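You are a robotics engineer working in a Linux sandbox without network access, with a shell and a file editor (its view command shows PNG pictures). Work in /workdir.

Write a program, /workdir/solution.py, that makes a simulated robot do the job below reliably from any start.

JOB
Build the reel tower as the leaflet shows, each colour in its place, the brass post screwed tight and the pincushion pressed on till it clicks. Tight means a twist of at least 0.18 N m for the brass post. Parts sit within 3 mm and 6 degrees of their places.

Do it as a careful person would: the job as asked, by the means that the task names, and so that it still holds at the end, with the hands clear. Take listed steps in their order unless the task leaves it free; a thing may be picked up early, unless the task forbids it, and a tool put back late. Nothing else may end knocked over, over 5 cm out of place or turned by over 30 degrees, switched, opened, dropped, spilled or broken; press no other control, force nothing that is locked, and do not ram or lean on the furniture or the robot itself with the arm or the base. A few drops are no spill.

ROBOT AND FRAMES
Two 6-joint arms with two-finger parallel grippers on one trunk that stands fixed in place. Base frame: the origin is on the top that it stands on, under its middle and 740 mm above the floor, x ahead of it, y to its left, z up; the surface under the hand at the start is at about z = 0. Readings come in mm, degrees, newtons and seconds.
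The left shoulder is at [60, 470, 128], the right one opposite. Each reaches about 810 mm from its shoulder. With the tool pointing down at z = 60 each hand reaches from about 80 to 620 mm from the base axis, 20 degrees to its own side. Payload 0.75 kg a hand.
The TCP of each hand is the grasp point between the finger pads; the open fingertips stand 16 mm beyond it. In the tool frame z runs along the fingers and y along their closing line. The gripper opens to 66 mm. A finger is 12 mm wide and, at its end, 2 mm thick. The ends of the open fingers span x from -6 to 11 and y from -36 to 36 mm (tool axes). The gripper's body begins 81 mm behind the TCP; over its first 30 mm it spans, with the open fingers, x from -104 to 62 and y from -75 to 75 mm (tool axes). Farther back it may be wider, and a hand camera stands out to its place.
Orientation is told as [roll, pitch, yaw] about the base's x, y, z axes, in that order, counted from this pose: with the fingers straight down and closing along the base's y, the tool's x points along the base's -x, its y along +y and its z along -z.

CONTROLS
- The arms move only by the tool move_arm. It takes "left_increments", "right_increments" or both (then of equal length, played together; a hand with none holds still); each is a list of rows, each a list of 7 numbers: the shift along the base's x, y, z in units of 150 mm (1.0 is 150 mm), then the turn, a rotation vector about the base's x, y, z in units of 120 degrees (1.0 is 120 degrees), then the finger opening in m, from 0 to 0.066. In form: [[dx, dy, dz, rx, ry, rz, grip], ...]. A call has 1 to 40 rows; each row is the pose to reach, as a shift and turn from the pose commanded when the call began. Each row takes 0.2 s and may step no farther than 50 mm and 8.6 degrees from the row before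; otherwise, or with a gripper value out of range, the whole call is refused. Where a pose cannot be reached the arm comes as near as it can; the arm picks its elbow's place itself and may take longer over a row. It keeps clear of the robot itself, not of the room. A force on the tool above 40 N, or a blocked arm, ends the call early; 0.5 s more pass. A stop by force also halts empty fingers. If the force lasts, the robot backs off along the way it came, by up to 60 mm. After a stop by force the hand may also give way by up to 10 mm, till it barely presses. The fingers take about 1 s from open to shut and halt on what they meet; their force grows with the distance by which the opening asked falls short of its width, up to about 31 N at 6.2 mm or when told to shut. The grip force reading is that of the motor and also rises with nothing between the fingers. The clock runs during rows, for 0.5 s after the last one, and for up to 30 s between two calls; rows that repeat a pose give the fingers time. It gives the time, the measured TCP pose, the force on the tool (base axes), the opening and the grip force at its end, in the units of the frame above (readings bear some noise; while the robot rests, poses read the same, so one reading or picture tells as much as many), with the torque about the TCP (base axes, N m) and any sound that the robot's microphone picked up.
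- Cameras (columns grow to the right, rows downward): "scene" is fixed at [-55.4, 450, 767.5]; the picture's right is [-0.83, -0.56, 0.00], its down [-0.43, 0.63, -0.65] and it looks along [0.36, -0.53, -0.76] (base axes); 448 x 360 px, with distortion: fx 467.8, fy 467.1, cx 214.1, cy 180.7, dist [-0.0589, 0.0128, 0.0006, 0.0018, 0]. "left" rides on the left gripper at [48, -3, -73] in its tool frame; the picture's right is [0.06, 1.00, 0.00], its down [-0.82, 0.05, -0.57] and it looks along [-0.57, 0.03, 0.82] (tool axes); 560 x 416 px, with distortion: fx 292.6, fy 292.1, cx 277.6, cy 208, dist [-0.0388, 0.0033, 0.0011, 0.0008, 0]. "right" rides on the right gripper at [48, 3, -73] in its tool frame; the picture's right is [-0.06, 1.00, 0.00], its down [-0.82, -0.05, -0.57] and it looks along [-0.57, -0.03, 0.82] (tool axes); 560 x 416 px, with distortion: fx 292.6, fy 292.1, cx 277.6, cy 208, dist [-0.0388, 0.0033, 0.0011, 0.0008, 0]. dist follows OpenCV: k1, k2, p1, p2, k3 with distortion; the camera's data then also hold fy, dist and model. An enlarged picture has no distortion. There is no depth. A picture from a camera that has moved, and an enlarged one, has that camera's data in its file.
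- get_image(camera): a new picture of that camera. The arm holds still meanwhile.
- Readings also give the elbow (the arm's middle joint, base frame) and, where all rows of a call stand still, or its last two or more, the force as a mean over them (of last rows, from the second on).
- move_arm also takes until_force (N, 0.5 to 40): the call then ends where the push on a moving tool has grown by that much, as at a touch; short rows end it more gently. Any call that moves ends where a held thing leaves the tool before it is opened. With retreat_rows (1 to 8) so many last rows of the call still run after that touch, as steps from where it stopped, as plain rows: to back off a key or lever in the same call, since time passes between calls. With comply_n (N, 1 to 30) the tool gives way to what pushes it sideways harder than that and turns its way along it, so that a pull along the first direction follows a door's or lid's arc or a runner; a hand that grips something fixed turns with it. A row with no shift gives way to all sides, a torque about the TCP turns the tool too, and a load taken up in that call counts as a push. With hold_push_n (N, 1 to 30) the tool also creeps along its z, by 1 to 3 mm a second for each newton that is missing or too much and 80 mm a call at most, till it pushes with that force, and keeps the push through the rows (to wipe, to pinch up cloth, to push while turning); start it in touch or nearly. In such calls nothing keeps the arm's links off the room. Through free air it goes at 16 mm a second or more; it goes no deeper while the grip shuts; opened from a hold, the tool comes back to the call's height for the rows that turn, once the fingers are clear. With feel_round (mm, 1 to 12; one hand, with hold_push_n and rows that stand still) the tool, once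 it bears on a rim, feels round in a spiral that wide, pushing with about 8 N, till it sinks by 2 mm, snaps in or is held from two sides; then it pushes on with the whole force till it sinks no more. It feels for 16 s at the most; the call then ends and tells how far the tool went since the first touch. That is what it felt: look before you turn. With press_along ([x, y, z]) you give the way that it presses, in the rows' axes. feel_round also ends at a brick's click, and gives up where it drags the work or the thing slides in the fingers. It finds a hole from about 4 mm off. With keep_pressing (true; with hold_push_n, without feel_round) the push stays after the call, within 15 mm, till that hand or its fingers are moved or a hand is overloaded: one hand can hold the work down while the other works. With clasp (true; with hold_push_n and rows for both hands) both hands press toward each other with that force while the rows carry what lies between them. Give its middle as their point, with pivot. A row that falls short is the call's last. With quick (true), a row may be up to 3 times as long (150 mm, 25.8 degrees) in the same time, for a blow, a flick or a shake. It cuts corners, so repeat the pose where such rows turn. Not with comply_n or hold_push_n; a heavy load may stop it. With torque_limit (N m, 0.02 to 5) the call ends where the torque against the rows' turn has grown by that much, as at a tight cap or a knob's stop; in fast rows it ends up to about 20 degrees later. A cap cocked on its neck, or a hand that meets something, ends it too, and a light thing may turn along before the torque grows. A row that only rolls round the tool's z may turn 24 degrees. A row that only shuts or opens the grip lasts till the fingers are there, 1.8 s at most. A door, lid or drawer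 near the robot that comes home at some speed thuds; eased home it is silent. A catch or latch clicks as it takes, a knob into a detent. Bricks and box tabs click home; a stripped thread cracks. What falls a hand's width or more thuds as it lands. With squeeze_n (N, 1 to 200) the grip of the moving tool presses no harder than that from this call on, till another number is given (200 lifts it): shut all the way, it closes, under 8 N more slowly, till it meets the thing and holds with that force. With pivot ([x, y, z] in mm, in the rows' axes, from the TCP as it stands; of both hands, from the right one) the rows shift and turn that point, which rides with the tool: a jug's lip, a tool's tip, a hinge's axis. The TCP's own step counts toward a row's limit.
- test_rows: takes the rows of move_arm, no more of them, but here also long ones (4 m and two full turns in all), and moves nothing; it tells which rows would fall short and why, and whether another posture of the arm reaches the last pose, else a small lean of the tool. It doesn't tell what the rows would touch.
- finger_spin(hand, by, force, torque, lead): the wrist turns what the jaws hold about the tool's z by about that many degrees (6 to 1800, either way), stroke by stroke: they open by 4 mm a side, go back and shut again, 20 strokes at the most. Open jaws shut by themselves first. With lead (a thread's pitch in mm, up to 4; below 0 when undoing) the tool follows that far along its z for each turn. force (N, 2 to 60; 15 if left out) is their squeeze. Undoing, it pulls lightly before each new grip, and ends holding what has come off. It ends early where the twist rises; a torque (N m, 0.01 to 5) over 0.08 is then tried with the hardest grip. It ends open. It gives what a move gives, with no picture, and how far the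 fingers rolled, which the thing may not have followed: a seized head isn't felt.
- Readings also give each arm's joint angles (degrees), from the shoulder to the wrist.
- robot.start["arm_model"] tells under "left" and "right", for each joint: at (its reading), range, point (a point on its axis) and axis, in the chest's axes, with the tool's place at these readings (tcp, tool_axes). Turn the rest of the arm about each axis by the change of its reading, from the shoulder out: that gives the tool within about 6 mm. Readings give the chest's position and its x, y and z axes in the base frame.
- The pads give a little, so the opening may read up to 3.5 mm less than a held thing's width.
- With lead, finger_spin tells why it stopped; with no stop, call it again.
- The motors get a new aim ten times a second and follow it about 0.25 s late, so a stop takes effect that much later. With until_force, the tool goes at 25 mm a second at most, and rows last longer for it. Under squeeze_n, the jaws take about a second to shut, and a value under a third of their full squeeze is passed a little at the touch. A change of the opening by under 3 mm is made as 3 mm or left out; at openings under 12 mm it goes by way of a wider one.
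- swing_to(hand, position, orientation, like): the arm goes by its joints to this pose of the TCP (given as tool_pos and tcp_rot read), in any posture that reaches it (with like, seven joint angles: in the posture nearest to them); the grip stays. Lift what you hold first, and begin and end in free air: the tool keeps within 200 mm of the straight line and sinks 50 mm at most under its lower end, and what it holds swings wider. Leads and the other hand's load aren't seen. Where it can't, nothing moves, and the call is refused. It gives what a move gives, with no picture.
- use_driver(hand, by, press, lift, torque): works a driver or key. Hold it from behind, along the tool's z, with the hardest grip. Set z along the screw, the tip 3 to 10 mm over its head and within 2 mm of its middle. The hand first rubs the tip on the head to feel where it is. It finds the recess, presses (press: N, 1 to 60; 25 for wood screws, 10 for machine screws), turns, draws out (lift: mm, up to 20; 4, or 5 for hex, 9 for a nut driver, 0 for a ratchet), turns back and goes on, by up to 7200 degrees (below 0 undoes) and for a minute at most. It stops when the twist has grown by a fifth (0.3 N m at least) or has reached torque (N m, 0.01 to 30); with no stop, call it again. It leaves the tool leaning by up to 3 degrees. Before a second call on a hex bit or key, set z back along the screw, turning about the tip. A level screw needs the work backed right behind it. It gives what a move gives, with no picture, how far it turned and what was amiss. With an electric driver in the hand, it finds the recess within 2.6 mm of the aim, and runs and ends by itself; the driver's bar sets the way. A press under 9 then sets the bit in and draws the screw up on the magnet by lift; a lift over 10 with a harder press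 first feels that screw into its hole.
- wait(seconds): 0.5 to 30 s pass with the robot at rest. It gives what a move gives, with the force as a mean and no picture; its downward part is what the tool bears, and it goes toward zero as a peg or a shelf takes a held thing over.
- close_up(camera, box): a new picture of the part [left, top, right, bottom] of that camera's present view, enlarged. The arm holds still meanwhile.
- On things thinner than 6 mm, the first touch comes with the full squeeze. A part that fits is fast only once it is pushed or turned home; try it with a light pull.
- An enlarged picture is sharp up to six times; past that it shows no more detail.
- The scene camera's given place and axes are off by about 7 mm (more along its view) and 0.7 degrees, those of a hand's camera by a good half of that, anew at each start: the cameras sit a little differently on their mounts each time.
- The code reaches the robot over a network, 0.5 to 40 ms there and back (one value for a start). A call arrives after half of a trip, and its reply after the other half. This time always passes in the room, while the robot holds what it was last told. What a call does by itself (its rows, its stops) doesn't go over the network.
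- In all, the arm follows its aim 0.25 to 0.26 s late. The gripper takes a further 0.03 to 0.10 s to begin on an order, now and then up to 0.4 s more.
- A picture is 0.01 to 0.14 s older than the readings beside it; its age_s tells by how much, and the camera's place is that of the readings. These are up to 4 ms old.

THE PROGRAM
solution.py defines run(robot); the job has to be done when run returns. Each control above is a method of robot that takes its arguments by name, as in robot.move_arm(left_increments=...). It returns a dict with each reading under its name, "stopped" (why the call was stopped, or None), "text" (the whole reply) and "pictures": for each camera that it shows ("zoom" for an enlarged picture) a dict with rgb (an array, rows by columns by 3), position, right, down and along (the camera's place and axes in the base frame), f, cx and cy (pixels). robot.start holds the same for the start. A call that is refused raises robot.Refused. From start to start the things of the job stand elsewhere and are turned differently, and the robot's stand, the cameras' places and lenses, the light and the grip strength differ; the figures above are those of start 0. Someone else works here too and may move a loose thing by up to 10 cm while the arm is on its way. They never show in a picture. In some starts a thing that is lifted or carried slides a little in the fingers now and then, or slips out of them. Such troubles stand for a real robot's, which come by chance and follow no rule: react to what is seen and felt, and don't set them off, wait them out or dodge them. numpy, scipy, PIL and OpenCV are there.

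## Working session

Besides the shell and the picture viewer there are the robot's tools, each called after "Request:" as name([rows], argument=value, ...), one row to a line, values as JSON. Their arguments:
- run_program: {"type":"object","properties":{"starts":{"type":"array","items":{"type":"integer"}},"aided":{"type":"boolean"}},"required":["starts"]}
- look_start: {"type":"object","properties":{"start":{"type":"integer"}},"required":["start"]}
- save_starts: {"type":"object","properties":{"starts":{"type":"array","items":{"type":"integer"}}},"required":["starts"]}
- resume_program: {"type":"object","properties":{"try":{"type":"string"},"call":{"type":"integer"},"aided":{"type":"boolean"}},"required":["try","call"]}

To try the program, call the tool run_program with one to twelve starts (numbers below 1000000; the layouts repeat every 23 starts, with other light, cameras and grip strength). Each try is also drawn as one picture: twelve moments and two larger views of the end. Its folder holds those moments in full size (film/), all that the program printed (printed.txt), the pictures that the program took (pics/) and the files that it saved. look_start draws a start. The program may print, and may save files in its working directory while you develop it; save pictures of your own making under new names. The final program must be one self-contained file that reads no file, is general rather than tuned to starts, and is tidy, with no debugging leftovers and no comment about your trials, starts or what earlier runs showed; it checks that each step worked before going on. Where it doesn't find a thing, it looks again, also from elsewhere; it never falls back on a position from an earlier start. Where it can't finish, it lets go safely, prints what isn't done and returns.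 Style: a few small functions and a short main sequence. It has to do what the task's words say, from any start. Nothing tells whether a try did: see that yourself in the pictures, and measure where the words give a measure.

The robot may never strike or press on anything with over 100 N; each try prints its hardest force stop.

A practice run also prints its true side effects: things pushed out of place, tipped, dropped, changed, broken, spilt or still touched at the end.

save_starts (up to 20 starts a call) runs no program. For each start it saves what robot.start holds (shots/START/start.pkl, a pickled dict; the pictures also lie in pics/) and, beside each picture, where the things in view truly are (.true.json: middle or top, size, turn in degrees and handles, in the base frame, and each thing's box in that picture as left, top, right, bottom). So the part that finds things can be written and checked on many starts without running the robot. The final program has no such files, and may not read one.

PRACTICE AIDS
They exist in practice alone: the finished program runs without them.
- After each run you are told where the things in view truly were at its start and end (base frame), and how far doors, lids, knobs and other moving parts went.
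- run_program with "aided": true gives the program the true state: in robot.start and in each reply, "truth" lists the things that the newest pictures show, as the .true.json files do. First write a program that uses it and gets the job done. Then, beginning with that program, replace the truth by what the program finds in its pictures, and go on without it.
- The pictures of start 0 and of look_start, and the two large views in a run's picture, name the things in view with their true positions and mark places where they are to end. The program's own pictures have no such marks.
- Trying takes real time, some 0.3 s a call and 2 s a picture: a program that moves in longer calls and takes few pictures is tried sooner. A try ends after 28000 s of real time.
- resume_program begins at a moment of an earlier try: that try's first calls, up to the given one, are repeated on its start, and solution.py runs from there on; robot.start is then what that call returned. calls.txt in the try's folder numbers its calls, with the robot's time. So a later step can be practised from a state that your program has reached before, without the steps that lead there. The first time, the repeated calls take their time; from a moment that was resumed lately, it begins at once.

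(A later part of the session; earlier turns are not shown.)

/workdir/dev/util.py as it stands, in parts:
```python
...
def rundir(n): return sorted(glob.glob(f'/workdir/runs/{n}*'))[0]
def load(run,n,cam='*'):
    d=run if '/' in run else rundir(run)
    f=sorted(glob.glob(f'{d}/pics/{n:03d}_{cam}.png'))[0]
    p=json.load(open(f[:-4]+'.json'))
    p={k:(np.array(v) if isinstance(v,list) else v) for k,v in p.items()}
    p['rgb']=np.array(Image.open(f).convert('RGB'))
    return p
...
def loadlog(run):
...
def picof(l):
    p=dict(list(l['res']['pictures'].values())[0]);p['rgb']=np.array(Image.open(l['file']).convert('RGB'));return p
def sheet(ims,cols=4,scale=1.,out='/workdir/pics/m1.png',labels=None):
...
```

```bash
cd /workdir && cat src/a_geometry.py src/b_shapes.py src/c_camera.py
```

```text
"""Builds the reel tower of the leaflet with two soft arms and their hand cameras.

Lengths are in mm and angles in degrees. A pose is a 4 x 4 matrix in the base frame.
"""
import itertools

import cv2
import numpy as np
from scipy.ndimage import gaussian_filter1d
from scipy.optimize import least_squares
from scipy.spatial import ConvexHull
from scipy.spatial.transform import Rotation

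X, Y, Z = np.eye(3)


class Trouble(Exception):
    """A step did not work out."""


# ------------------------------------------------------------------ geometry

def turn(vector):
    """Rotation matrix of a rotation vector."""
    return Rotation.from_rotvec(np.array(vector, float), degrees=True).as_matrix()


def turn_vector(matrix):
    return Rotation.from_matrix(matrix).as_rotvec(degrees=True)


def pose(place=(0, 0, 0), rotation=np.eye(3)):
    matrix = np.eye(4)
    matrix[:3, :3], matrix[:3, 3] = rotation, place
    return matrix


def moved(frame, points):
    return np.asarray(points) @ frame[:3, :3].T + frame[:3, 3]


def nudged(frame, change):
    """The pose shifted by change[:3] and turned about its own origin by change[3:]."""
    return pose(frame[:3, 3] + change[:3], turn(change[3:]) @ frame[:3, :3])


def shifted(frame, shift):
    return pose(frame[:3, 3] + shift, frame[:3, :3])


def difference(start, end):
    """The change that nudges one pose into another."""
    return np.r_[end[:3, 3] - start[:3, 3], turn_vector(end[:3, :3] @ start[:3, :3].T)]


def unit(vectors):
    return vectors / (np.linalg.norm(vectors, axis=-1, keepdims=True) + 1e-12)


def heading(angles):
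    """Level unit vectors at these angles from x."""
    angles = np.radians(angles)
    return np.stack([np.cos(angles), np.sin(angles), 0 * angles], -1)


def bearing(vector):
    return np.degrees(np.arctan2(vector[1], vector[0]))


def angle_between(first, second):
    return np.degrees(np.arccos(np.clip(unit(first) @ unit(second), -1, 1)))


def axes(along, across):
    """Rotation whose z is `along` and whose y is as near as can be to `across`."""
    along = unit(np.asarray(along, float))
    first = unit(np.cross(across, along))
    return np.column_stack([first, np.cross(along, first), along])


inverse, length = np.linalg.inv, np.linalg.norm


# ------------------------------------------------------------------ shapes

def ring(radius, height, centre=(0, 0), count=24):
    return radius * heading(np.arange(count) * 360 / count) + [*centre, height]


def flat(corners, height):
    return np.c_[corners, np.full(len(corners), height)]


def box_corners(*spans):
    return np.array(list(itertools.product(*spans)), float)


class Shape:
    """Convex pieces for hiding and bumping, and the lines that a camera sees on them."""

    def __init__(self):
        self.planes, self.corners, self.cones = [], np.zeros((0, 3)), []
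        self.points, self.tangents, self.skin, self.normals = (np.zeros((0, 3)) for _ in range(4))

    def solid(self, corners, spacing=4.):
        hull = ConvexHull(corners)
        self.planes.append(np.unique(hull.equations.round(5), axis=0))
        self.corners = np.r_[self.corners, corners[hull.vertices]]
        if spacing:
            triangles, random = corners[hull.simplices], np.random.default_rng(0)
            areas = length(np.cross(triangles[:, 1] - triangles[:, 0], triangles[:, 2] - triangles[:, 0]), axis=1)
            chosen = random.choice(len(areas), int(hull.area / spacing ** 2) + 1, p=areas / areas.sum())
            self.skin = np.r_[self.skin, np.einsum("ij,ijk->ik", random.dirichlet([1, 1, 1], len(chosen)), triangles[chosen])]
            self.normals = np.r_[self.normals, hull.equations[chosen, :3]]
        return self

    def turned(self, *profile, outlined=True):
        """A convex turned piece from its (radius, height) profile."""
        self.cones += list(zip(profile, profile[1:])) if outlined else []
        return self.solid(np.vstack([ring(radius, height) for radius, height in profile]))

    def prism(self, corners, low, high, spacing=4.):
        return self.solid(np.r_[flat(corners, low), flat(corners, high)], spacing)

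    def line(self, points, tangents):
        self.points, self.tangents = np.r_[self.points, points], np.r_[self.tangents, unit(tangents)]
        return self

    def circle(self, radius, height, centre=(0, 0)):
        points = ring(radius, height, centre, int(np.clip(3 * radius, 20, 120)))
        return self.line(points, np.cross(Z, points - [*centre, height]))

    def edges(self, corners, closed=True, spacing=2.):
        for start, end in list(zip(corners, np.roll(corners, -1, 0)))[:None if closed else -1]:
            count = int(length(end - start) / spacing)
            steps = (np.arange(count)[:, None] + 1) / (count + 1)
            self.line(start + steps * (end - start), np.tile(end - start, (count, 1)))
        return self

    def lines_from(self, eye):
        """Points and tangents of the lines, with the outlines of turned pieces as this eye sees them."""
        points, tangents = [self.points], [self.tangents]
        for (low_radius, low), (high_radius, high) in self.cones:
            cosine = (low_radius + (high_radius - low_radius) * (eye[2] - low) / (high - low)) / (length(eye[:2]) + 1e-6)
            if abs(cosine) < .97:
                count = int(abs(high - low) / 1.6) + 1
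                steps = (np.arange(count)[:, None] + .5) / count
                for side in heading(bearing(eye) + np.degrees(np.arccos(cosine)) * np.array([1, -1])):
                    start, end = low_radius * side + low * Z, high_radius * side + high * Z
                    points.append(start + steps * (end - start))
                    tangents.append(np.tile(unit(end - start), (count, 1)))
        return np.vstack(points), np.vstack(tangents)

    def distance(self, points):
        """About how far the points lie outside."""
        return np.min([(points @ planes[:, :3].T + planes[:, 3]).max(-1) for planes in self.planes], 0)

    def hides(self, eye, points):
        """Which of the points lie behind or inside, as seen from the eye."""
        hidden = np.zeros(len(points), bool)
        for planes in self.planes:
            height = points @ planes[:, :3].T + planes[:, 3] + .12
            slope = (eye - points) @ planes[:, :3].T + 1e-9
            crossing = -height / slope
            enters, leaves = np.where(slope < 0, crossing, 0).max(1), np.where(slope > 0, crossing, 1).min(1)
            hidden |= np.maximum(enters, 0) < np.minimum(leaves, 1)
        return hidden


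def fingers(opening, margin=0.):
    """The two fingers in the tool's frame, grown by a margin."""
    shape = Shape()
    sections = [(16, -1.5, 10.5, 0, 2.5), (-22, -19, 18, 1.5, 19), (-48, -30, 30, 3, 28), (-62, -31, 31, 4, 29)]
    for side in (1, -1):
        shape.solid(np.vstack([box_corners((back - margin, front + margin),
                                           (side * (opening / 2 + inner - margin), side * (opening / 2 + outer + margin)),
                                           [height + margin]) for height, back, front, inner, outer in sections]), 0)
    return shape


def triangle(side, corner):
    """Corners of a triangle with cut corners, one of them on x; its sides and cuts lie that far from the middle."""
    half = (side - corner / 2) / np.sin(np.radians(60))
    return np.array([(corner * heading(angle) + sign * half * heading(angle + 90))[:2]
                     for angle in (0, 120, 240) for sign in (-1, 1)])


FOOT_HOLES = 66.3 * heading(np.arange(5) * 72.)


def foot_shape():
    """The round foot; its origin is the middle of its top, and its diamond lies toward -x."""
    shape = Shape().turned((85.05, -24), (85.05, 0), outlined=False).circle(85.05, 0)
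    for hole in FOOT_HOLES:
        shape.circle(4, 0, hole[:2])
    shape.edges(flat([(-61.65, 0), (-69.25, 12.7), (-76.85, 0), (-69.25, -12.7)], 0))
    return shape


# ------------------------------------------------------------------ pictures

class View:
    """A picture with the calibrated pose of its camera."""

    def __init__(self, picture, frame, occluders=()):
        self.rgb = picture["rgb"].astype(np.float32)
        self.frame, self.eye, self.occluders = frame, frame[:3, 3], list(occluders)
        self.focal = np.array([picture["f"], picture.get("fy", picture["f"])])
        self.middle = np.array([picture["cx"], picture["cy"]])
        self.distortion = np.array(picture.get("dist", np.zeros(5)), float)
        self.size = np.array(self.rgb.shape[1::-1])

    def project(self, points):
        local = (points - self.eye) @ self.frame[:3, :3]
        a, b = (local[..., k] / np.maximum(local[..., 2], 1) for k in (0, 1))
        a, b = np.clip(a, -2, 2), np.clip(b, -2, 2)
        k1, k2, p1, p2, _ = self.distortion
        square = a * a + b * b
        gain = 1 + k1 * square + k2 * square ** 2
        return self.middle + self.focal * np.stack([a * gain + 2 * p1 * a * b + p2 * (square + 2 * a * a),
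                                                    b * gain + 2 * p2 * a * b + p1 * (square + 2 * b * b)], -1)

    def shows(self, pixels, margin=2):
        return ((pixels > margin) & (pixels < self.size - 1 - margin)).all(-1)

    def colours(self, pixels):
        grid = pixels.reshape(-1, pixels.shape[-2], 2).astype(np.float32)
        found = cv2.remap(self.rgb, grid, None, cv2.INTER_CUBIC, borderMode=cv2.BORDER_REPLICATE)
        return found.reshape(pixels.shape[:-1] + (3,))

    def scale(self, point):
        """Pixels to the millimetre at a point."""
        return self.focal[0] / max((point - self.eye) @ self.frame[:3, 2], 1)

    def hidden(self, points, others=()):
        hidden = np.zeros(len(points), bool)
        for shape, frame in [*self.occluders, *others]:
            back = inverse(frame)
            hidden |= shape.hides(moved(back, self.eye), moved(back, points))
        return hidden


class EdgeScan:
    """The edges that a picture shows across the lines of a shape, within `reach` mm of where they should be."""

    STEPS = 30

    def __init__(self, view, shape, frame, reach):
        points, tangents = shape.lines_from(moved(inverse(frame), view.eye))
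        points, tangents = moved(frame, points), tangents @ frame[:3, :3].T
        seen = view.shows(view.project(points)) & ~view.hidden(points, [(shape, frame)])
        self.points, tangents = points[seen], tangents[seen]
        self.pixels = view.project(self.points)
        along = unit(view.project(self.points + .1 * tangents) - self.pixels)
        self.across = along[:, ::-1] * [1, -1]
        self.scale = view.scale(frame[:3, 3])
        self.step = max(reach * self.scale / self.STEPS, .4)
        self.slopes = np.stack([((view.project(moved(nudged(pose(frame[:3, 3]), change), self.points - frame[:3, 3]))
                                  - self.pixels) * self.across).sum(1) / (.01 * self.step) for change in .01 * np.eye(6)], 1)
        self.strength, self.place = self.find_edges(view, along) if seen.any() else np.zeros((2, 0, 2 * self.STEPS + 1))

    def find_edges(self, view, along):
        """For each point and step across its line: how sure an edge is there, and exactly where."""
        steps = np.arange(-self.STEPS, self.STEPS + 1)
        grid = self.pixels[:, None] + self.across[:, None] * (steps * self.step)[:, None]
        spread = np.clip(.35 * self.scale, .7, 4)
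        profile = np.mean([view.colours(grid + along[:, None] * spread * k) for k in (-1, -.5, 0, .5, 1)], 0)
        blur = max(.8 / self.step, .8)
        slope = length(gaussian_filter1d(np.log(profile.clip(0) + 25), blur, axis=1, order=1), axis=2) * blur
        before, after = np.roll(slope, 1, 1), np.roll(slope, -1, 1)
        peak = (slope > before) & (slope >= after) & view.shows(grid, 1) & (abs(steps) < self.STEPS)
        sure = slope ** 2 / (slope ** 2 + .035 ** 2) * (.6 + .4 * slope / (slope + .1))
        return peak * sure, steps + (before - after) / np.minimum(2 * (before - 2 * slope + after), -1e-6)


def fit(shape, frame, views, spread, reaches=(6, 2.5, 1), prior=None):
    """The pose at which the shape's lines lie on the pictures' edges, and the share of them that do.

    `spread` holds the likely error of `frame`: six numbers, or a matrix whose columns are the ways it may be off.
    """
    ways = np.diag(spread) if np.ndim(spread) == 1 else np.asarray(spread)
    start, amounts, random = frame, np.zeros(ways.shape[1]), np.random.default_rng(0)
    for reach in reaches:
        scans = [EdgeScan(view, shape, frame, reach) for view in views]
        strength, place, slopes = (np.vstack([getattr(scan, name) for scan in scans]) for name in ("strength", "place", "slopes"))
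        if len(strength) < 10:
            return frame, 0.
        amounts = best_amounts(strength, place, slopes @ ways, amounts, random)
        frame = nudged(start, ways @ amounts)
    scans = [EdgeScan(view, shape, frame, 1) for view in views]
    near = [(scan.strength * (abs(scan.place) * scan.step < max(.25 * scan.scale, .8))).max(1) for scan in scans]
    return frame, float(np.mean(np.concatenate(near) > .25)) if sum(map(len, near)) else 0.


def best_amounts(strength, place, slopes, amounts, random):
    """Searches the scans for the change that puts most points on edges, first at random and then by least squares."""
    steps, rows = EdgeScan.STEPS, np.arange(len(strength))
    identity, change = np.eye(len(amounts)), np.zeros(len(amounts))
    normal = slopes.T @ slopes / len(slopes)
    for width in (5, 3.5, 2.5, 1.7):
        offsets = np.arange(-steps, steps + 1)
        near = (strength[:, :, None] * np.exp(-.5 * ((offsets[:, None] - offsets) / width) ** 2)).max(1)
        scatter = np.linalg.cholesky(inverse(identity + normal / (width ** 2 / 2) ** 2))
        tries = change + random.normal(size=(1200, len(change))) @ scatter.T * random.uniform(0, 1.2, (1200, 1))
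        index = (tries @ slopes.T).round().astype(int).clip(-steps, steps) + steps
        scores = near[rows, index].sum(1) - .01 * len(rows) * ((amounts + tries) ** 2).sum(1)
        change = tries[scores.argmax()]
    for width in (2.5, 2, 1.5, 1.5, 1.5):
        weights = strength * np.exp(-.5 * ((place - (slopes @ change)[:, None]) / width) ** 2)
        chosen = weights.argmax(1)
        weights = weights[rows, chosen, None] * slopes / (4 * width ** 2)
        change = np.linalg.solve(weights.T @ slopes + identity, weights.T @ place[rows, chosen] - amounts)
    return amounts + change
```

```bash
cd /workdir && cat src/d_arm.py dev/rec.py dev/util.py dev/off.py dev/geo.py
```

```text
# ------------------------------------------------------------------ arms

UPPER_ARM, FOREARM, HAND = np.array([60., 0, 300]), 300., 200.
JOINT_LOW = np.array([-100, -95, 14, -168, 12, -168])
JOINT_HIGH = np.array([120, 66, 170, 168, 122, 168])
PARKED = np.array([0., -20, 80, 0, 110, 0])
TOOL_DOWN = np.diag([-1., 1, -1])
WIDE_OPEN = 66.


class Arm:
    """One arm: its kinematics, the errors of its readings and camera, and its moves."""

    def __init__(self, robot, side):
        self.robot, self.side, self.sign = robot, side, 1 if side == "right" else -1
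        start = robot.start
        self.shoulder = np.add(start["arm_model"][side]["point"][1], start["chest position"])
        self.errors = np.zeros(15)  # joint offsets, camera mount shift and turn, shoulder shift
        self.sightings = []
        self.opening = WIDE_OPEN
        self.take_readings(start, np.array(start[side + "_joint angles"])[[0, 1, 3, 4, 5, 6]])
        camera = inverse(self.read_pose) @ self.given_camera(start["pictures"][side])
        self.given_mount = pose([47.7, 2.9 * self.sign, -72.6], camera[:3, :3])
        self.aim = None

    # Kinematics

    def chain(self, joints):
        """The tool's pose, and each joint's axis and place, for true joint angles."""
        rotation, place, axes_, places = np.eye(3), self.shoulder, [], []
        links = [(self.sign * Z, 0 * X), (Y, UPPER_ARM), (Y, FOREARM * X),
                 (self.sign * X, 0 * X), (Y, 0 * X), (self.sign * X, HAND * X)]
        for (axis, link), angle in zip(links, joints - np.array([0, 0, 90, 0, 0, 0])):
            axes_.append(rotation @ axis)
            places.append(place)
            rotation = rotation @ cv2.Rodrigues(axis * np.radians(angle))[0]
            place = place + rotation @ link
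        return pose(place, rotation[:, ::-1] * [-1, 1, 1]), np.array(axes_), np.array(places)

    def unchain(self, tool):
        """Joint angles that give this pose, elbow up, or None."""
        wrist = tool[:3, 3] - HAND * tool[:3, 2] - self.shoulder
        span, upper = length(wrist), length(UPPER_ARM)
        if not 60 < span < upper + FOREARM - .1:
            return None
        at_shoulder = np.degrees(np.arccos((span ** 2 + upper ** 2 - FOREARM ** 2) / (2 * span * upper)))
        at_elbow = np.degrees(np.arccos((upper ** 2 + FOREARM ** 2 - span ** 2) / (2 * upper * FOREARM)))
        crank = angle_between(UPPER_ARM, Z)
        lift, bend = angle_between(wrist, Z) - at_shoulder - crank, 180 + crank - at_elbow
        forearm = turn(bearing(wrist) * Z) @ turn((lift + bend - 90) * Y)
        rest = forearm.T @ (tool[:3, 2::-1] * [1, 1, -1])
        twist, roll = np.degrees(np.arctan2([rest[1, 0], rest[0, 1]], [-rest[2, 0], rest[0, 2]]))
        return np.array([self.sign * bearing(wrist), lift, bend,
                         self.sign * twist, angle_between(rest[:, 0], X), self.sign * roll])

    def tool_at(self, joints, errors=None):
        """The true pose of the tool at these readings of the joints."""
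        errors = self.errors if errors is None else errors
        return shifted(self.chain(joints + errors[:6])[0], errors[12:])

    def joints_for(self, tool):
        """The readings at which the tool truly has this pose, or None where it is out of reach."""
        joints = self.unchain(shifted(tool, -self.errors[12:]))
        if joints is not None:
            joints = joints - self.errors[:6]
            return joints if ((joints > JOINT_LOW) & (joints < JOINT_HIGH)).all() else None

    def mount(self, errors=None):
        return nudged(self.given_mount, (self.errors if errors is None else errors)[6:12])

    @property
    def tool(self):
        return self.tool_at(self.joints)

    def sag_and_friction(self, joints):
        """How far each joint rests beyond its aim, and how far it trails it when moving."""
        tool, axes_, places = self.chain(joints)
        weights = [(7.8, places[1:3].mean(0), 1), (6.9, places[2:4].mean(0), 2), (8.8, moved(tool, [-10, 0, -110]), 5)]
        load = sum(np.einsum("ij,ij->i", np.cross(middle - places, -Z), axes_) * (np.arange(6) <= last) * weight
                   for weight, middle, last in weights) / 1000
        return load * [0, .14, .1, .55, .4, 0], np.array([.15, .1, .42, .22, .28, .2]) + abs(load) * [0, .1, 0, 0, 0, 0]

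    # Readings and pictures

    def take_readings(self, reply, near):
        """Keeps a reply, and works out the joint angles more finely than they are told."""
        self.reply = reply
        self.width = reply[self.side + "_grip_width"]
        angles = Rotation.from_euler("xyz", reply[self.side + "_tcp_rot"], degrees=True)
        self.take_pose(pose(reply[self.side + "_tool_pos"], angles.as_matrix() @ TOOL_DOWN), near)

    def take_pose(self, read_pose, near):
        self.read_pose, joints = read_pose, self.unchain(read_pose)
        self.joints = joints if joints is not None and abs(joints - near).max() < 2 else near

    def call(self, control, **arguments):
        reply = getattr(self.robot, control)(**arguments)
        self.take_readings(reply, np.array(reply[self.side + "_joint angles"])[[0, 1, 3, 4, 5, 6]])
        return reply

    @staticmethod
    def given_camera(picture):
        rotation = Rotation.from_matrix(np.column_stack([picture[k] for k in ("right", "down", "along")]))
        return pose(picture["position"], rotation.as_matrix())

    def box_around(self, points):
        """The part of the picture that holds these points, or None if that is most of it."""
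        view = View(self.robot.start["pictures"][self.side], self.tool @ self.mount())
        pixels = view.project(points).clip(0, view.size - 1)
        half = view.size / 2 * np.clip(((np.ptp(pixels, axis=0) + 16) / view.size).max(), 1 / 6, 1)
        middle = ((pixels.min(0) + pixels.max(0)) / 2).clip(half, view.size - half)
        return np.r_[middle - half, middle + half].round().astype(int).tolist() if half[0] < .45 * view.size[0] else None

    def look(self, points=None):
        """A picture of the hand's camera: the whole view, or an enlarged part that holds these points."""
        box = None if points is None else self.box_around(points)
        reply = self.robot.close_up(camera=self.side, box=box) if box else self.robot.get_image(camera=self.side)
        return self.view_of(reply["pictures"]["zoom" if box else self.side])

    def view_of(self, picture):
        self.take_pose(self.given_camera(picture) @ inverse(self.given_mount), self.joints)
        return View(picture, self.tool @ self.mount(), [(fingers(self.width, 1.5), self.tool)])

    def calibrate(self, foot):
        """Fits the arm's errors to all its sightings of the tower's foot."""
        spread = np.r_[1, .7, .7, 3, 3, 3, 4, 4, 6, .4, .4, .4, 4, 4, 1]

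        def misfit(errors):
            mount = self.mount(errors)
            gaps = [difference(foot, self.tool_at(joints, errors) @ mount @ seen) for joints, seen in self.sightings]
            return np.r_[np.ravel(np.array(gaps) / [.4, .4, .4, .12, .12, .12]), errors / spread]

        self.errors = least_squares(misfit, self.errors, loss="soft_l1").x

    # Moves

    def restate_aim(self):
        """Gives the arm a known aim where it stands, as rows count from the last aim."""
        self.aim = self.chain(self.joints - self.sag_and_friction(self.joints)[0])[0]
        angles = Rotation.from_matrix(self.aim[:3, :3] @ TOOL_DOWN).as_euler("xyz", degrees=True)
        self.call("swing_to", hand=self.side, position=self.aim[:3, 3].tolist(), orientation=angles.tolist(),
                  like=self.reply[self.side + "_joint angles"])

    def send(self, changes, **options):
        """One call of rows, each a change from the present aim."""
        rows = [[*(change[:3] / 150), *(change[3:] / 120), self.opening / 1000] for change in changes]
        reply = self.call("move_arm", **{self.side + "_increments": rows}, **options)
        self.aim = None if reply["stopped"] or self.aim is None else nudged(self.aim, changes[-1])
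        return reply

    def follow(self, path, pace=1., trim=0):
        """Goes through joint readings, aiming off for sag and friction."""
        if self.aim is None:
            self.restate_aim()
        aims, last = [self.aim], self.joints
        for joints in path:
            sag, friction = self.sag_and_friction(joints)
            aim = self.chain(joints - sag + friction * np.tanh((joints - last) / .08) + trim)[0]
            change = difference(aims[-1], aim)
            count = int(max(length(change[:3]) / 40, length(change[3:]) / 8) / pace) + 1
            aims += [nudged(aims[-1], change * k / count) for k in range(1, count + 1)]
            last = joints
        for first in range(1, len(aims), 18):
            reply = self.send([difference(self.aim, aim) for aim in aims[first:first + 18]])
            if reply["stopped"]:
                raise Trouble(f"the {self.side} arm was stopped: {reply['stopped']}")

    def joint_path(self, start, end):
        count = int(abs((end - start) / [3.5, 3.5, 4.5, 6, 6, 7]).max()) + 1
        return [start + (end - start) * k / count for k in range(1, count + 1)]

    def line_path(self, start, end, step=15):
        """Joint readings along a straight line of the tool, or None where it leaves the reach."""
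        change = difference(start, end)
        count = int(max(length(change[:3]) / step, length(change[3:]) / 5)) + 1
        path = [self.joints_for(nudged(start, change * k / count)) for k in range(1, count + 1)]
        if all(joints is not None for joints in path) and abs(np.diff(path, axis=0)).max(initial=0) < 40:
            return path

    def glide(self, tool, step=15, within=None):
        """Takes the tool straight to a pose, and corrects till it is within so many millimetres."""
        path = self.line_path(self.tool, tool, step)
        if path is None:
            raise Trouble(f"the {self.side} hand cannot reach there")
        self.follow(path)
        trim = 0
        for _ in range(6 if within else 0):
            if length(self.tool[:3, 3] - tool[:3, 3]) < within:
                break
            self.follow(path[-1:], trim=trim)
            trim = trim + .4 * np.clip(path[-1] - self.joints, -1, 1)

    def grip(self, opening, **options):
        self.opening = float(np.clip(opening, 0, WIDE_OPEN))
        return self.send([np.zeros(6)] * 3, **options)
import pickle, time as _time
class Rec:
    """development wrapper: logs every call"""
    def __init__(s,robot):
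        s.r=robot; s.start=robot.start; s.Refused=robot.Refused; s.log=[]; s.n=0
        s.log.append(dict(n=0,name='start',args={},res=s._strip(robot.start)))
    def _strip(s,res):
        o={k:v for k,v in res.items() if k not in('pictures','text')}
        o['text']=res.get('text','')
        o['pictures']={c:{a:b for a,b in p.items() if a!='rgb'} for c,p in res.get('pictures',{}).items()}
        return o
    def __getattr__(s,name):
        f=getattr(s.r,name)
        def call(**kw):
            s.n+=1
            t=_time.time()
            res=f(**kw)
            s.log.append(dict(n=s.n,name=name,args=kw,res=s._strip(res),dt=_time.time()-t))
            return res
        return call
    def save(s):
        pickle.dump(s.log,open('log.pkl','wb'))
import json,glob,pickle,numpy as np,cv2
from PIL import Image
np.set_printoptions(precision=2,suppress=True,linewidth=200)
def rundir(n): return sorted(glob.glob(f'/workdir/runs/{n}*'))[0]
def load(run,n,cam='*'):
    d=run if '/' in run else rundir(run)
    f=sorted(glob.glob(f'{d}/pics/{n:03d}_{cam}.png'))[0]
    p=json.load(open(f[:-4]+'.json'))
    p={k:(np.array(v) if isinstance(v,list) else v) for k,v in p.items()}
    p['rgb']=np.array(Image.open(f).convert('RGB'))
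    return p
def rectify(pic,z,x0,x1,y0,y1,s):
    # top view, x up, y left
    xs=np.arange(x1,x0,-1/s);ys=np.arange(y1,y0,-1/s)
    X,Y=np.meshgrid(xs,ys,indexing='ij')
    P=np.stack([X,Y,np.full_like(X,z)],-1)-pic['position']
    d=P@pic['along'];a=P@pic['right']/d;b=P@pic['down']/d
    if 'dist' in pic:
        k1,k2,p1,p2,k3=pic['dist'];r=a*a+b*b;g=1+k1*r+k2*r*r
        a,b=a*g+2*p1*a*b+p2*(r+2*a*a),b*g+p1*(r+2*b*b)+2*p2*a*b
    u=pic['cx']+pic['f']*a;v=pic['cy']+pic.get('fy',pic['f'])*b
    return cv2.remap(pic['rgb'],u.astype('f4'),v.astype('f4'),cv2.INTER_CUBIC)
def loadlog(run):
    d=run if '/' in run else rundir(run)
    log=pickle.load(open(d+'/log.pkl','rb'))
    fs=[f for f in sorted(glob.glob(d+'/pics/*.png'),key=lambda f:int(f.split('/')[-1].split('_')[0])) if not f.split('/')[-1].startswith('000')]
    k=0;state=log[0]['res']
    for l in log[1:]:
        if 'right_tool_pos' in l['res']: state=l['res']
        l['state']=state
        if l['name'] in('get_image','close_up'):
            l['file']=fs[k];k+=1
    return log
def picof(l):
    p=dict(list(l['res']['pictures'].values())[0]);p['rgb']=np.array(Image.open(l['file']).convert('RGB'));return p
def sheet(ims,cols=4,scale=1.,out='/workdir/pics/m1.png',labels=None):
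    from PIL import ImageDraw
    ims=[Image.open(i).convert('RGB') if isinstance(i,str) else Image.fromarray(np.clip(i,0,255).astype('u1')) for i in ims]
    ims=[i.resize((int(i.width*scale),int(i.height*scale)),Image.LANCZOS) for i in ims]
    w=max(i.width for i in ims);h=max(i.height for i in ims)
    M=Image.new('RGB',(w*cols,h*((len(ims)+cols-1)//cols)))
    for k,i in enumerate(ims):
        if labels: ImageDraw.Draw(i).text((3,3),str(labels[k]),fill=(0,255,0),font_size=14)
        M.paste(i,((k%cols)*w,(k//cols)*h))
    M.save(out)
"""offline helpers on top of src"""
import sys,glob,os; sys.path.insert(0,'/workdir/dev')
exec(''.join(open(f).read() for f in sorted(glob.glob('/workdir/src/[a-y]_*.py'))))
from util import *
def fake(log,d):
    class R: start=dict(log[0]['res'])
    R.start['pictures']={c:dict(p,rgb=np.array(Image.open(f'{d}/pics/000_{c}.png').convert('RGB'))) for c,p in R.start['pictures'].items()}
    return R
def viewof(arm,l):
    arm.take_readings(l['state'],np.array(l['state'][arm.side+'_joint angles'])[[0,1,3,4,5,6]])
    return arm.view_of(picof(l))
def draw(view,items,s=1):
    im=cv2.resize(view.rgb.clip(0,255).astype('u1'),None,fx=s,fy=s,interpolation=cv2.INTER_CUBIC)
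    for shape,frame in items:
        sc=EdgeScan(view,shape,frame,1)
        ok=(sc.strength*(abs(sc.place)*sc.step<max(.25*sc.scale,.8))).max(1)>.25 if len(sc.pixels) else []
        for p,k in zip(sc.pixels,ok): cv2.circle(im,tuple(((p*s+(s-1)/2)*16).round().astype(int).tolist()),18,(0,255,0) if k else (255,0,255),-1,cv2.LINE_AA,4)
    return im
def plane(view,O,U,V,ur,vr,s,grid=5):
    a,b=np.meshgrid(np.arange(*ur,1/s),np.arange(*vr,1/s)[::-1])
    im=view.colours(view.project(O+a[...,None]*U+b[...,None]*V)).clip(0,255).astype('u1');H,W=a.shape
    for u in range(int(np.ceil(ur[0]/grid))*grid,int(ur[1]),grid):
        for v in range(int(np.ceil(vr[0]/grid))*grid,int(vr[1]),grid):
            c=(int(round((u-ur[0])*s)),int(round(H-1-(v-vr[0])*s)))
            cv2.circle(im,c,2 if u%10==0 and v%10==0 else 1,(255,0,0) if u==0 or v==0 else (0,255,255),-1)
            if u==0 and v%10==0: cv2.putText(im,str(v),(0,c[1]+4),0,.45,(0,255,0))
    return im
def look_pose(arm,P,dist,azim,elev,off=18):
    # camera at dist from P, seen from azim/elev; P 'off' degrees above the picture's middle
    d=heading(azim)*np.cos(np.radians(elev))+Z*np.sin(np.radians(elev))
    best=None
    for roll in range(0,360,15):
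        right=turn(-d*roll)@heading(azim+90)
        C=pose(P+dist*d,axes(-d,np.cross(-d,right))@turn(-off*X))
        T=C@inverse(arm.mount());q=arm.joints_for(T)
        if q is None: continue
        c=abs(q[3])/2+abs(q[5])/4+abs((roll+180)%360-180)/2+max(0,T[2,2]+.5)*300
        if best is None or c<best[0]: best=(c,q,T)
    return best
def goto(arm,T,h=230):
    t=arm.tool
    if t[2,3]<h-5: arm.glide(shifted(t,Z*(h-t[2,3])),30)
    up=shifted(T,Z*max(0,h-T[2,3]));q=arm.joints_for(up)
    arm.follow(arm.joint_path(arm.joints,q))
    if T[2,3]<h: arm.glide(T,30)
def run(robot):
    robot=Rec(robot)
    a,b=Arm(robot,'right'),Arm(robot,'left')
    for arm in(a,b): arm.follow(arm.joint_path(arm.joints,PARKED))
    F=np.array([300,-120,33.])
    def shot(arm,P,dist,az,el,size,tag):
        r=look_pose(arm,np.array(P,float),dist,az,el)
        if r is None: print('no pose',tag,az,el);return
        try: goto(arm,r[2],200)
        except Exception as e: print(tag,e);return
        robot.log[-1]['tag']=tag
        arm.look();robot.log[-1]['tag']=tag
        if size: arm.look(np.array(P)+size*np.vstack([np.eye(3),-np.eye(3)]));robot.log[-1]['tag']=tag+' zoom'
    for az,el,d in[(-120,75,230),(-120,55,230),(-170,65,230),(-70,65,230),(180,85,260),(-90,85,200),(60,80,260),(0,75,260)]: shot(a,F,d,az,el,0,'foot')
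    shot(a,[414,-98,70],230,-150,35,75,'column');shot(a,[414,-98,110],180,-150,35,30,'column top');shot(a,[414,-98,110],190,-150,75,30,'column top')
    shot(a,[414,-98,20],260,-110,40,30,'column low')
    shot(a,[443,-248,22],200,-134,60,40,'post');shot(a,[443,-248,22],200,-80,45,40,'post');shot(a,[443,-248,22],200,150,50,40,'post')
    shot(a,[307,-411,25],170,180,45,32,'cushion');shot(a,[307,-411,25],180,-150,80,32,'cushion')
    shot(a,[190,-312,31],170,-120,50,32,'reel');shot(a,[136,-147,13],190,-90,50,32,'lying');shot(a,[136,-147,13],190,-90,85,32,'lying');shot(a,[136,-147,13],200,70,60,32,'lying')
    shot(a,F,170,-150,80,20,'socket');shot(a,F+66.3*heading(216),170,-150,80,10,'hole');shot(a,F-[85,0,15],200,180,45,30,'side')
    goto(a,a.tool_at(PARKED))
    for az,el,d in[(110,60,260),(110,45,260),(140,50,280),(80,50,280),(110,55,340),(125,45,220)]: shot(b,F,d,az,el,0,'foot')
    shot(b,[487,179,20],200,150,70,60,'tier');shot(b,[487,179,20],180,150,45,60,'tier')
    shot(b,[282,128,30],230,120,80,0,'rack');shot(b,[282,128,30],230,180,50,0,'rack');shot(b,[255,200,50],170,130,45,35,'peg');shot(b,[410,20,20],200,140,60,35,'block')
    robot.save()
```

```bash
cd /workdir && cat dev/g1.py && python3 -c "
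exec(open('dev/off.py').read())
d=rundir('009');log=loadlog('009')
for l in log:
    if 'file' in l: print(l['n'],l.get('tag'),l['file'].split('/')[-1],picof(l)['rgb'].shape, round(picof(l)['f']))
print(pickle.load(open('dev/err009.pkl','rb')))
"; ls runs; ls runs/009*
```

```text
exec(open('dev/off.py').read())
import time
log=loadlog('009');R=fake(log,rundir('009'));arms={s:Arm(R,s) for s in('left','right')}
F=pose([300,-120,33]);foot=foot_shape();ims=[]
for l in log:
    if l.get('tag')=='foot' and 'file' in l:
        arm=arms[l['args']['camera']];v=viewof(arm,l);t=time.time()
        T,s=fit(foot,F,[v],[10,10,8,3,3,3],(25,8,3,1.5));print(arm.side,difference(F,T),s,time.time()-t)
        arm.sightings.append((arm.joints,inverse(v.frame)@T));ims.append(draw(v,[(foot,T)]))
for a in arms.values():
    a.calibrate(F);print(a.errors);print(np.array([difference(F,a.tool_at(j)@a.mount()@s) for j,s in a.sightings]))
pickle.dump({s:a.errors for s,a in arms.items()},open('dev/err009.pkl','wb'))
sheet(ims[::2],4,.85)
8 foot 010_right.png (416, 560, 3) 293
12 foot 015_right.png (416, 560, 3) 293
19 foot 024_right.png (416, 560, 3) 293
25 foot 032_right.png (416, 560, 3) 293
31 foot 040_right.png (416, 560, 3) 293
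37 foot 048_right.png (416, 560, 3) 293
41 foot 053_right.png (416, 560, 3) 293
45 foot 058_right.png (416, 560, 3) 293
49 column 063_right.png (416, 560, 3) 293
50 column zoom 064_zoom.png (414, 560, 3) 636
54 column top 068_right.png (416, 560, 3) 293
55 column top zoom 069_zoom.png (414, 560, 3) 1287
59 column top 075_right.png (416, 560, 3) 293
60 column top zoom 076_zoom.png (414, 560, 3) 1172
65 column low 082_right.png (416, 560, 3) 293
66 column low zoom 083_zoom.png (414, 560, 3) 1720
70 post 088_right.png (416, 560, 3) 293
71 post zoom 089_zoom.png (414, 560, 3) 1209
75 post 094_right.png (416, 560, 3) 293
76 post zoom 095_zoom.png (414, 560, 3) 1172
82 post 102_right.png (416, 560, 3) 293
83 post zoom 103_zoom.png (414, 560, 3) 1055
87 cushion 108_right.png (416, 560, 3) 293
88 cushion zoom 109_zoom.png (414, 560, 3) 1370
94 cushion 116_right.png (416, 560, 3) 293
95 cushion zoom 117_zoom.png (414, 560, 3) 1225
99 reel 122_right.png (416, 560, 3) 293
100 reel zoom 123_zoom.png (414, 560, 3) 1357
105 lying 129_right.png (416, 560, 3) 293
106 lying zoom 130_zoom.png (414, 560, 3) 1503
110 lying 134_right.png (416, 560, 3) 293
111 lying zoom 135_zoom.png (414, 560, 3) 1336
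116 socket 141_right.png (416, 560, 3) 293
117 socket zoom 142_zoom.png (414, 560, 3) 1728
120 hole 146_right.png (416, 560, 3) 293
121 hole zoom 147_zoom.png (414, 560, 3) 1728
124 side 150_right.png (416, 560, 3) 293
125 side zoom 151_zoom.png (414, 560, 3) 1734
131 foot 158_left.png (416, 560, 3) 293
137 foot 165_left.png (416, 560, 3) 293
143 foot 172_left.png (416, 560, 3) 293
146 foot 176_left.png (416, 560, 3) 293
152 foot 183_left.png (416, 560, 3) 293
159 tier 191_left.png (416, 560, 3) 293
160 tier zoom 192_zoom.png (414, 560, 3) 808
167 tier 200_left.png (416, 560, 3) 293
168 tier zoom 201_zoom.png (414, 560, 3) 663
175 rack 209_left.png (416, 560, 3) 293
182 rack 217_left.png (416, 560, 3) 293
186 peg 221_left.png (416, 560, 3) 293
187 peg zoom 222_zoom.png (414, 560, 3) 925
191 block 226_left.png (416, 560, 3) 293
192 block zoom 227_zoom.png (414, 560, 3) 1317
{'left': array([ 0.34, -0.11, -0.38,  0.75, -0.17,  3.22,  1.65,  0.99, -1.09,  0.33,  0.1 , -0.05,  3.05, -0.16, -0.29]), 'right': array([ 0.1 ,  0.08, -0.03, -1.82,  0.81,  0.42,  1.4 , -1.79,  1.76, -0.22, -0.02,  0.02, -0.77,  3.45,  0.08])}
002_start1
004_start0
005_start0
006_start0
007_start0
007_start1
007_start2
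007_start3
008_start3
009_start0
calls.txt
film
film.png
log.pkl
pics
printed.txt
solution.py
```

View /workdir/start0/pics/000_scene.png

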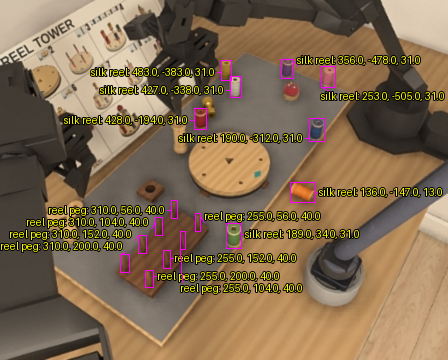

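```bash
cd /workdir && python3 -c "
exec(open('dev/off.py').read())
log=loadlog('009');L={l['n']:l for l in log}
ns=[50,55,60,66,71,76,83,88,95]
sheet([L[n]['file'] for n in ns],3,1,labels=ns)
ns=[100,106,111,117,160,168,175,187,192]
sheet([L[n]['file'] for n in ns],3,1,labels=ns,out='pics/m2.png')
"
```

```text
(no output)
```

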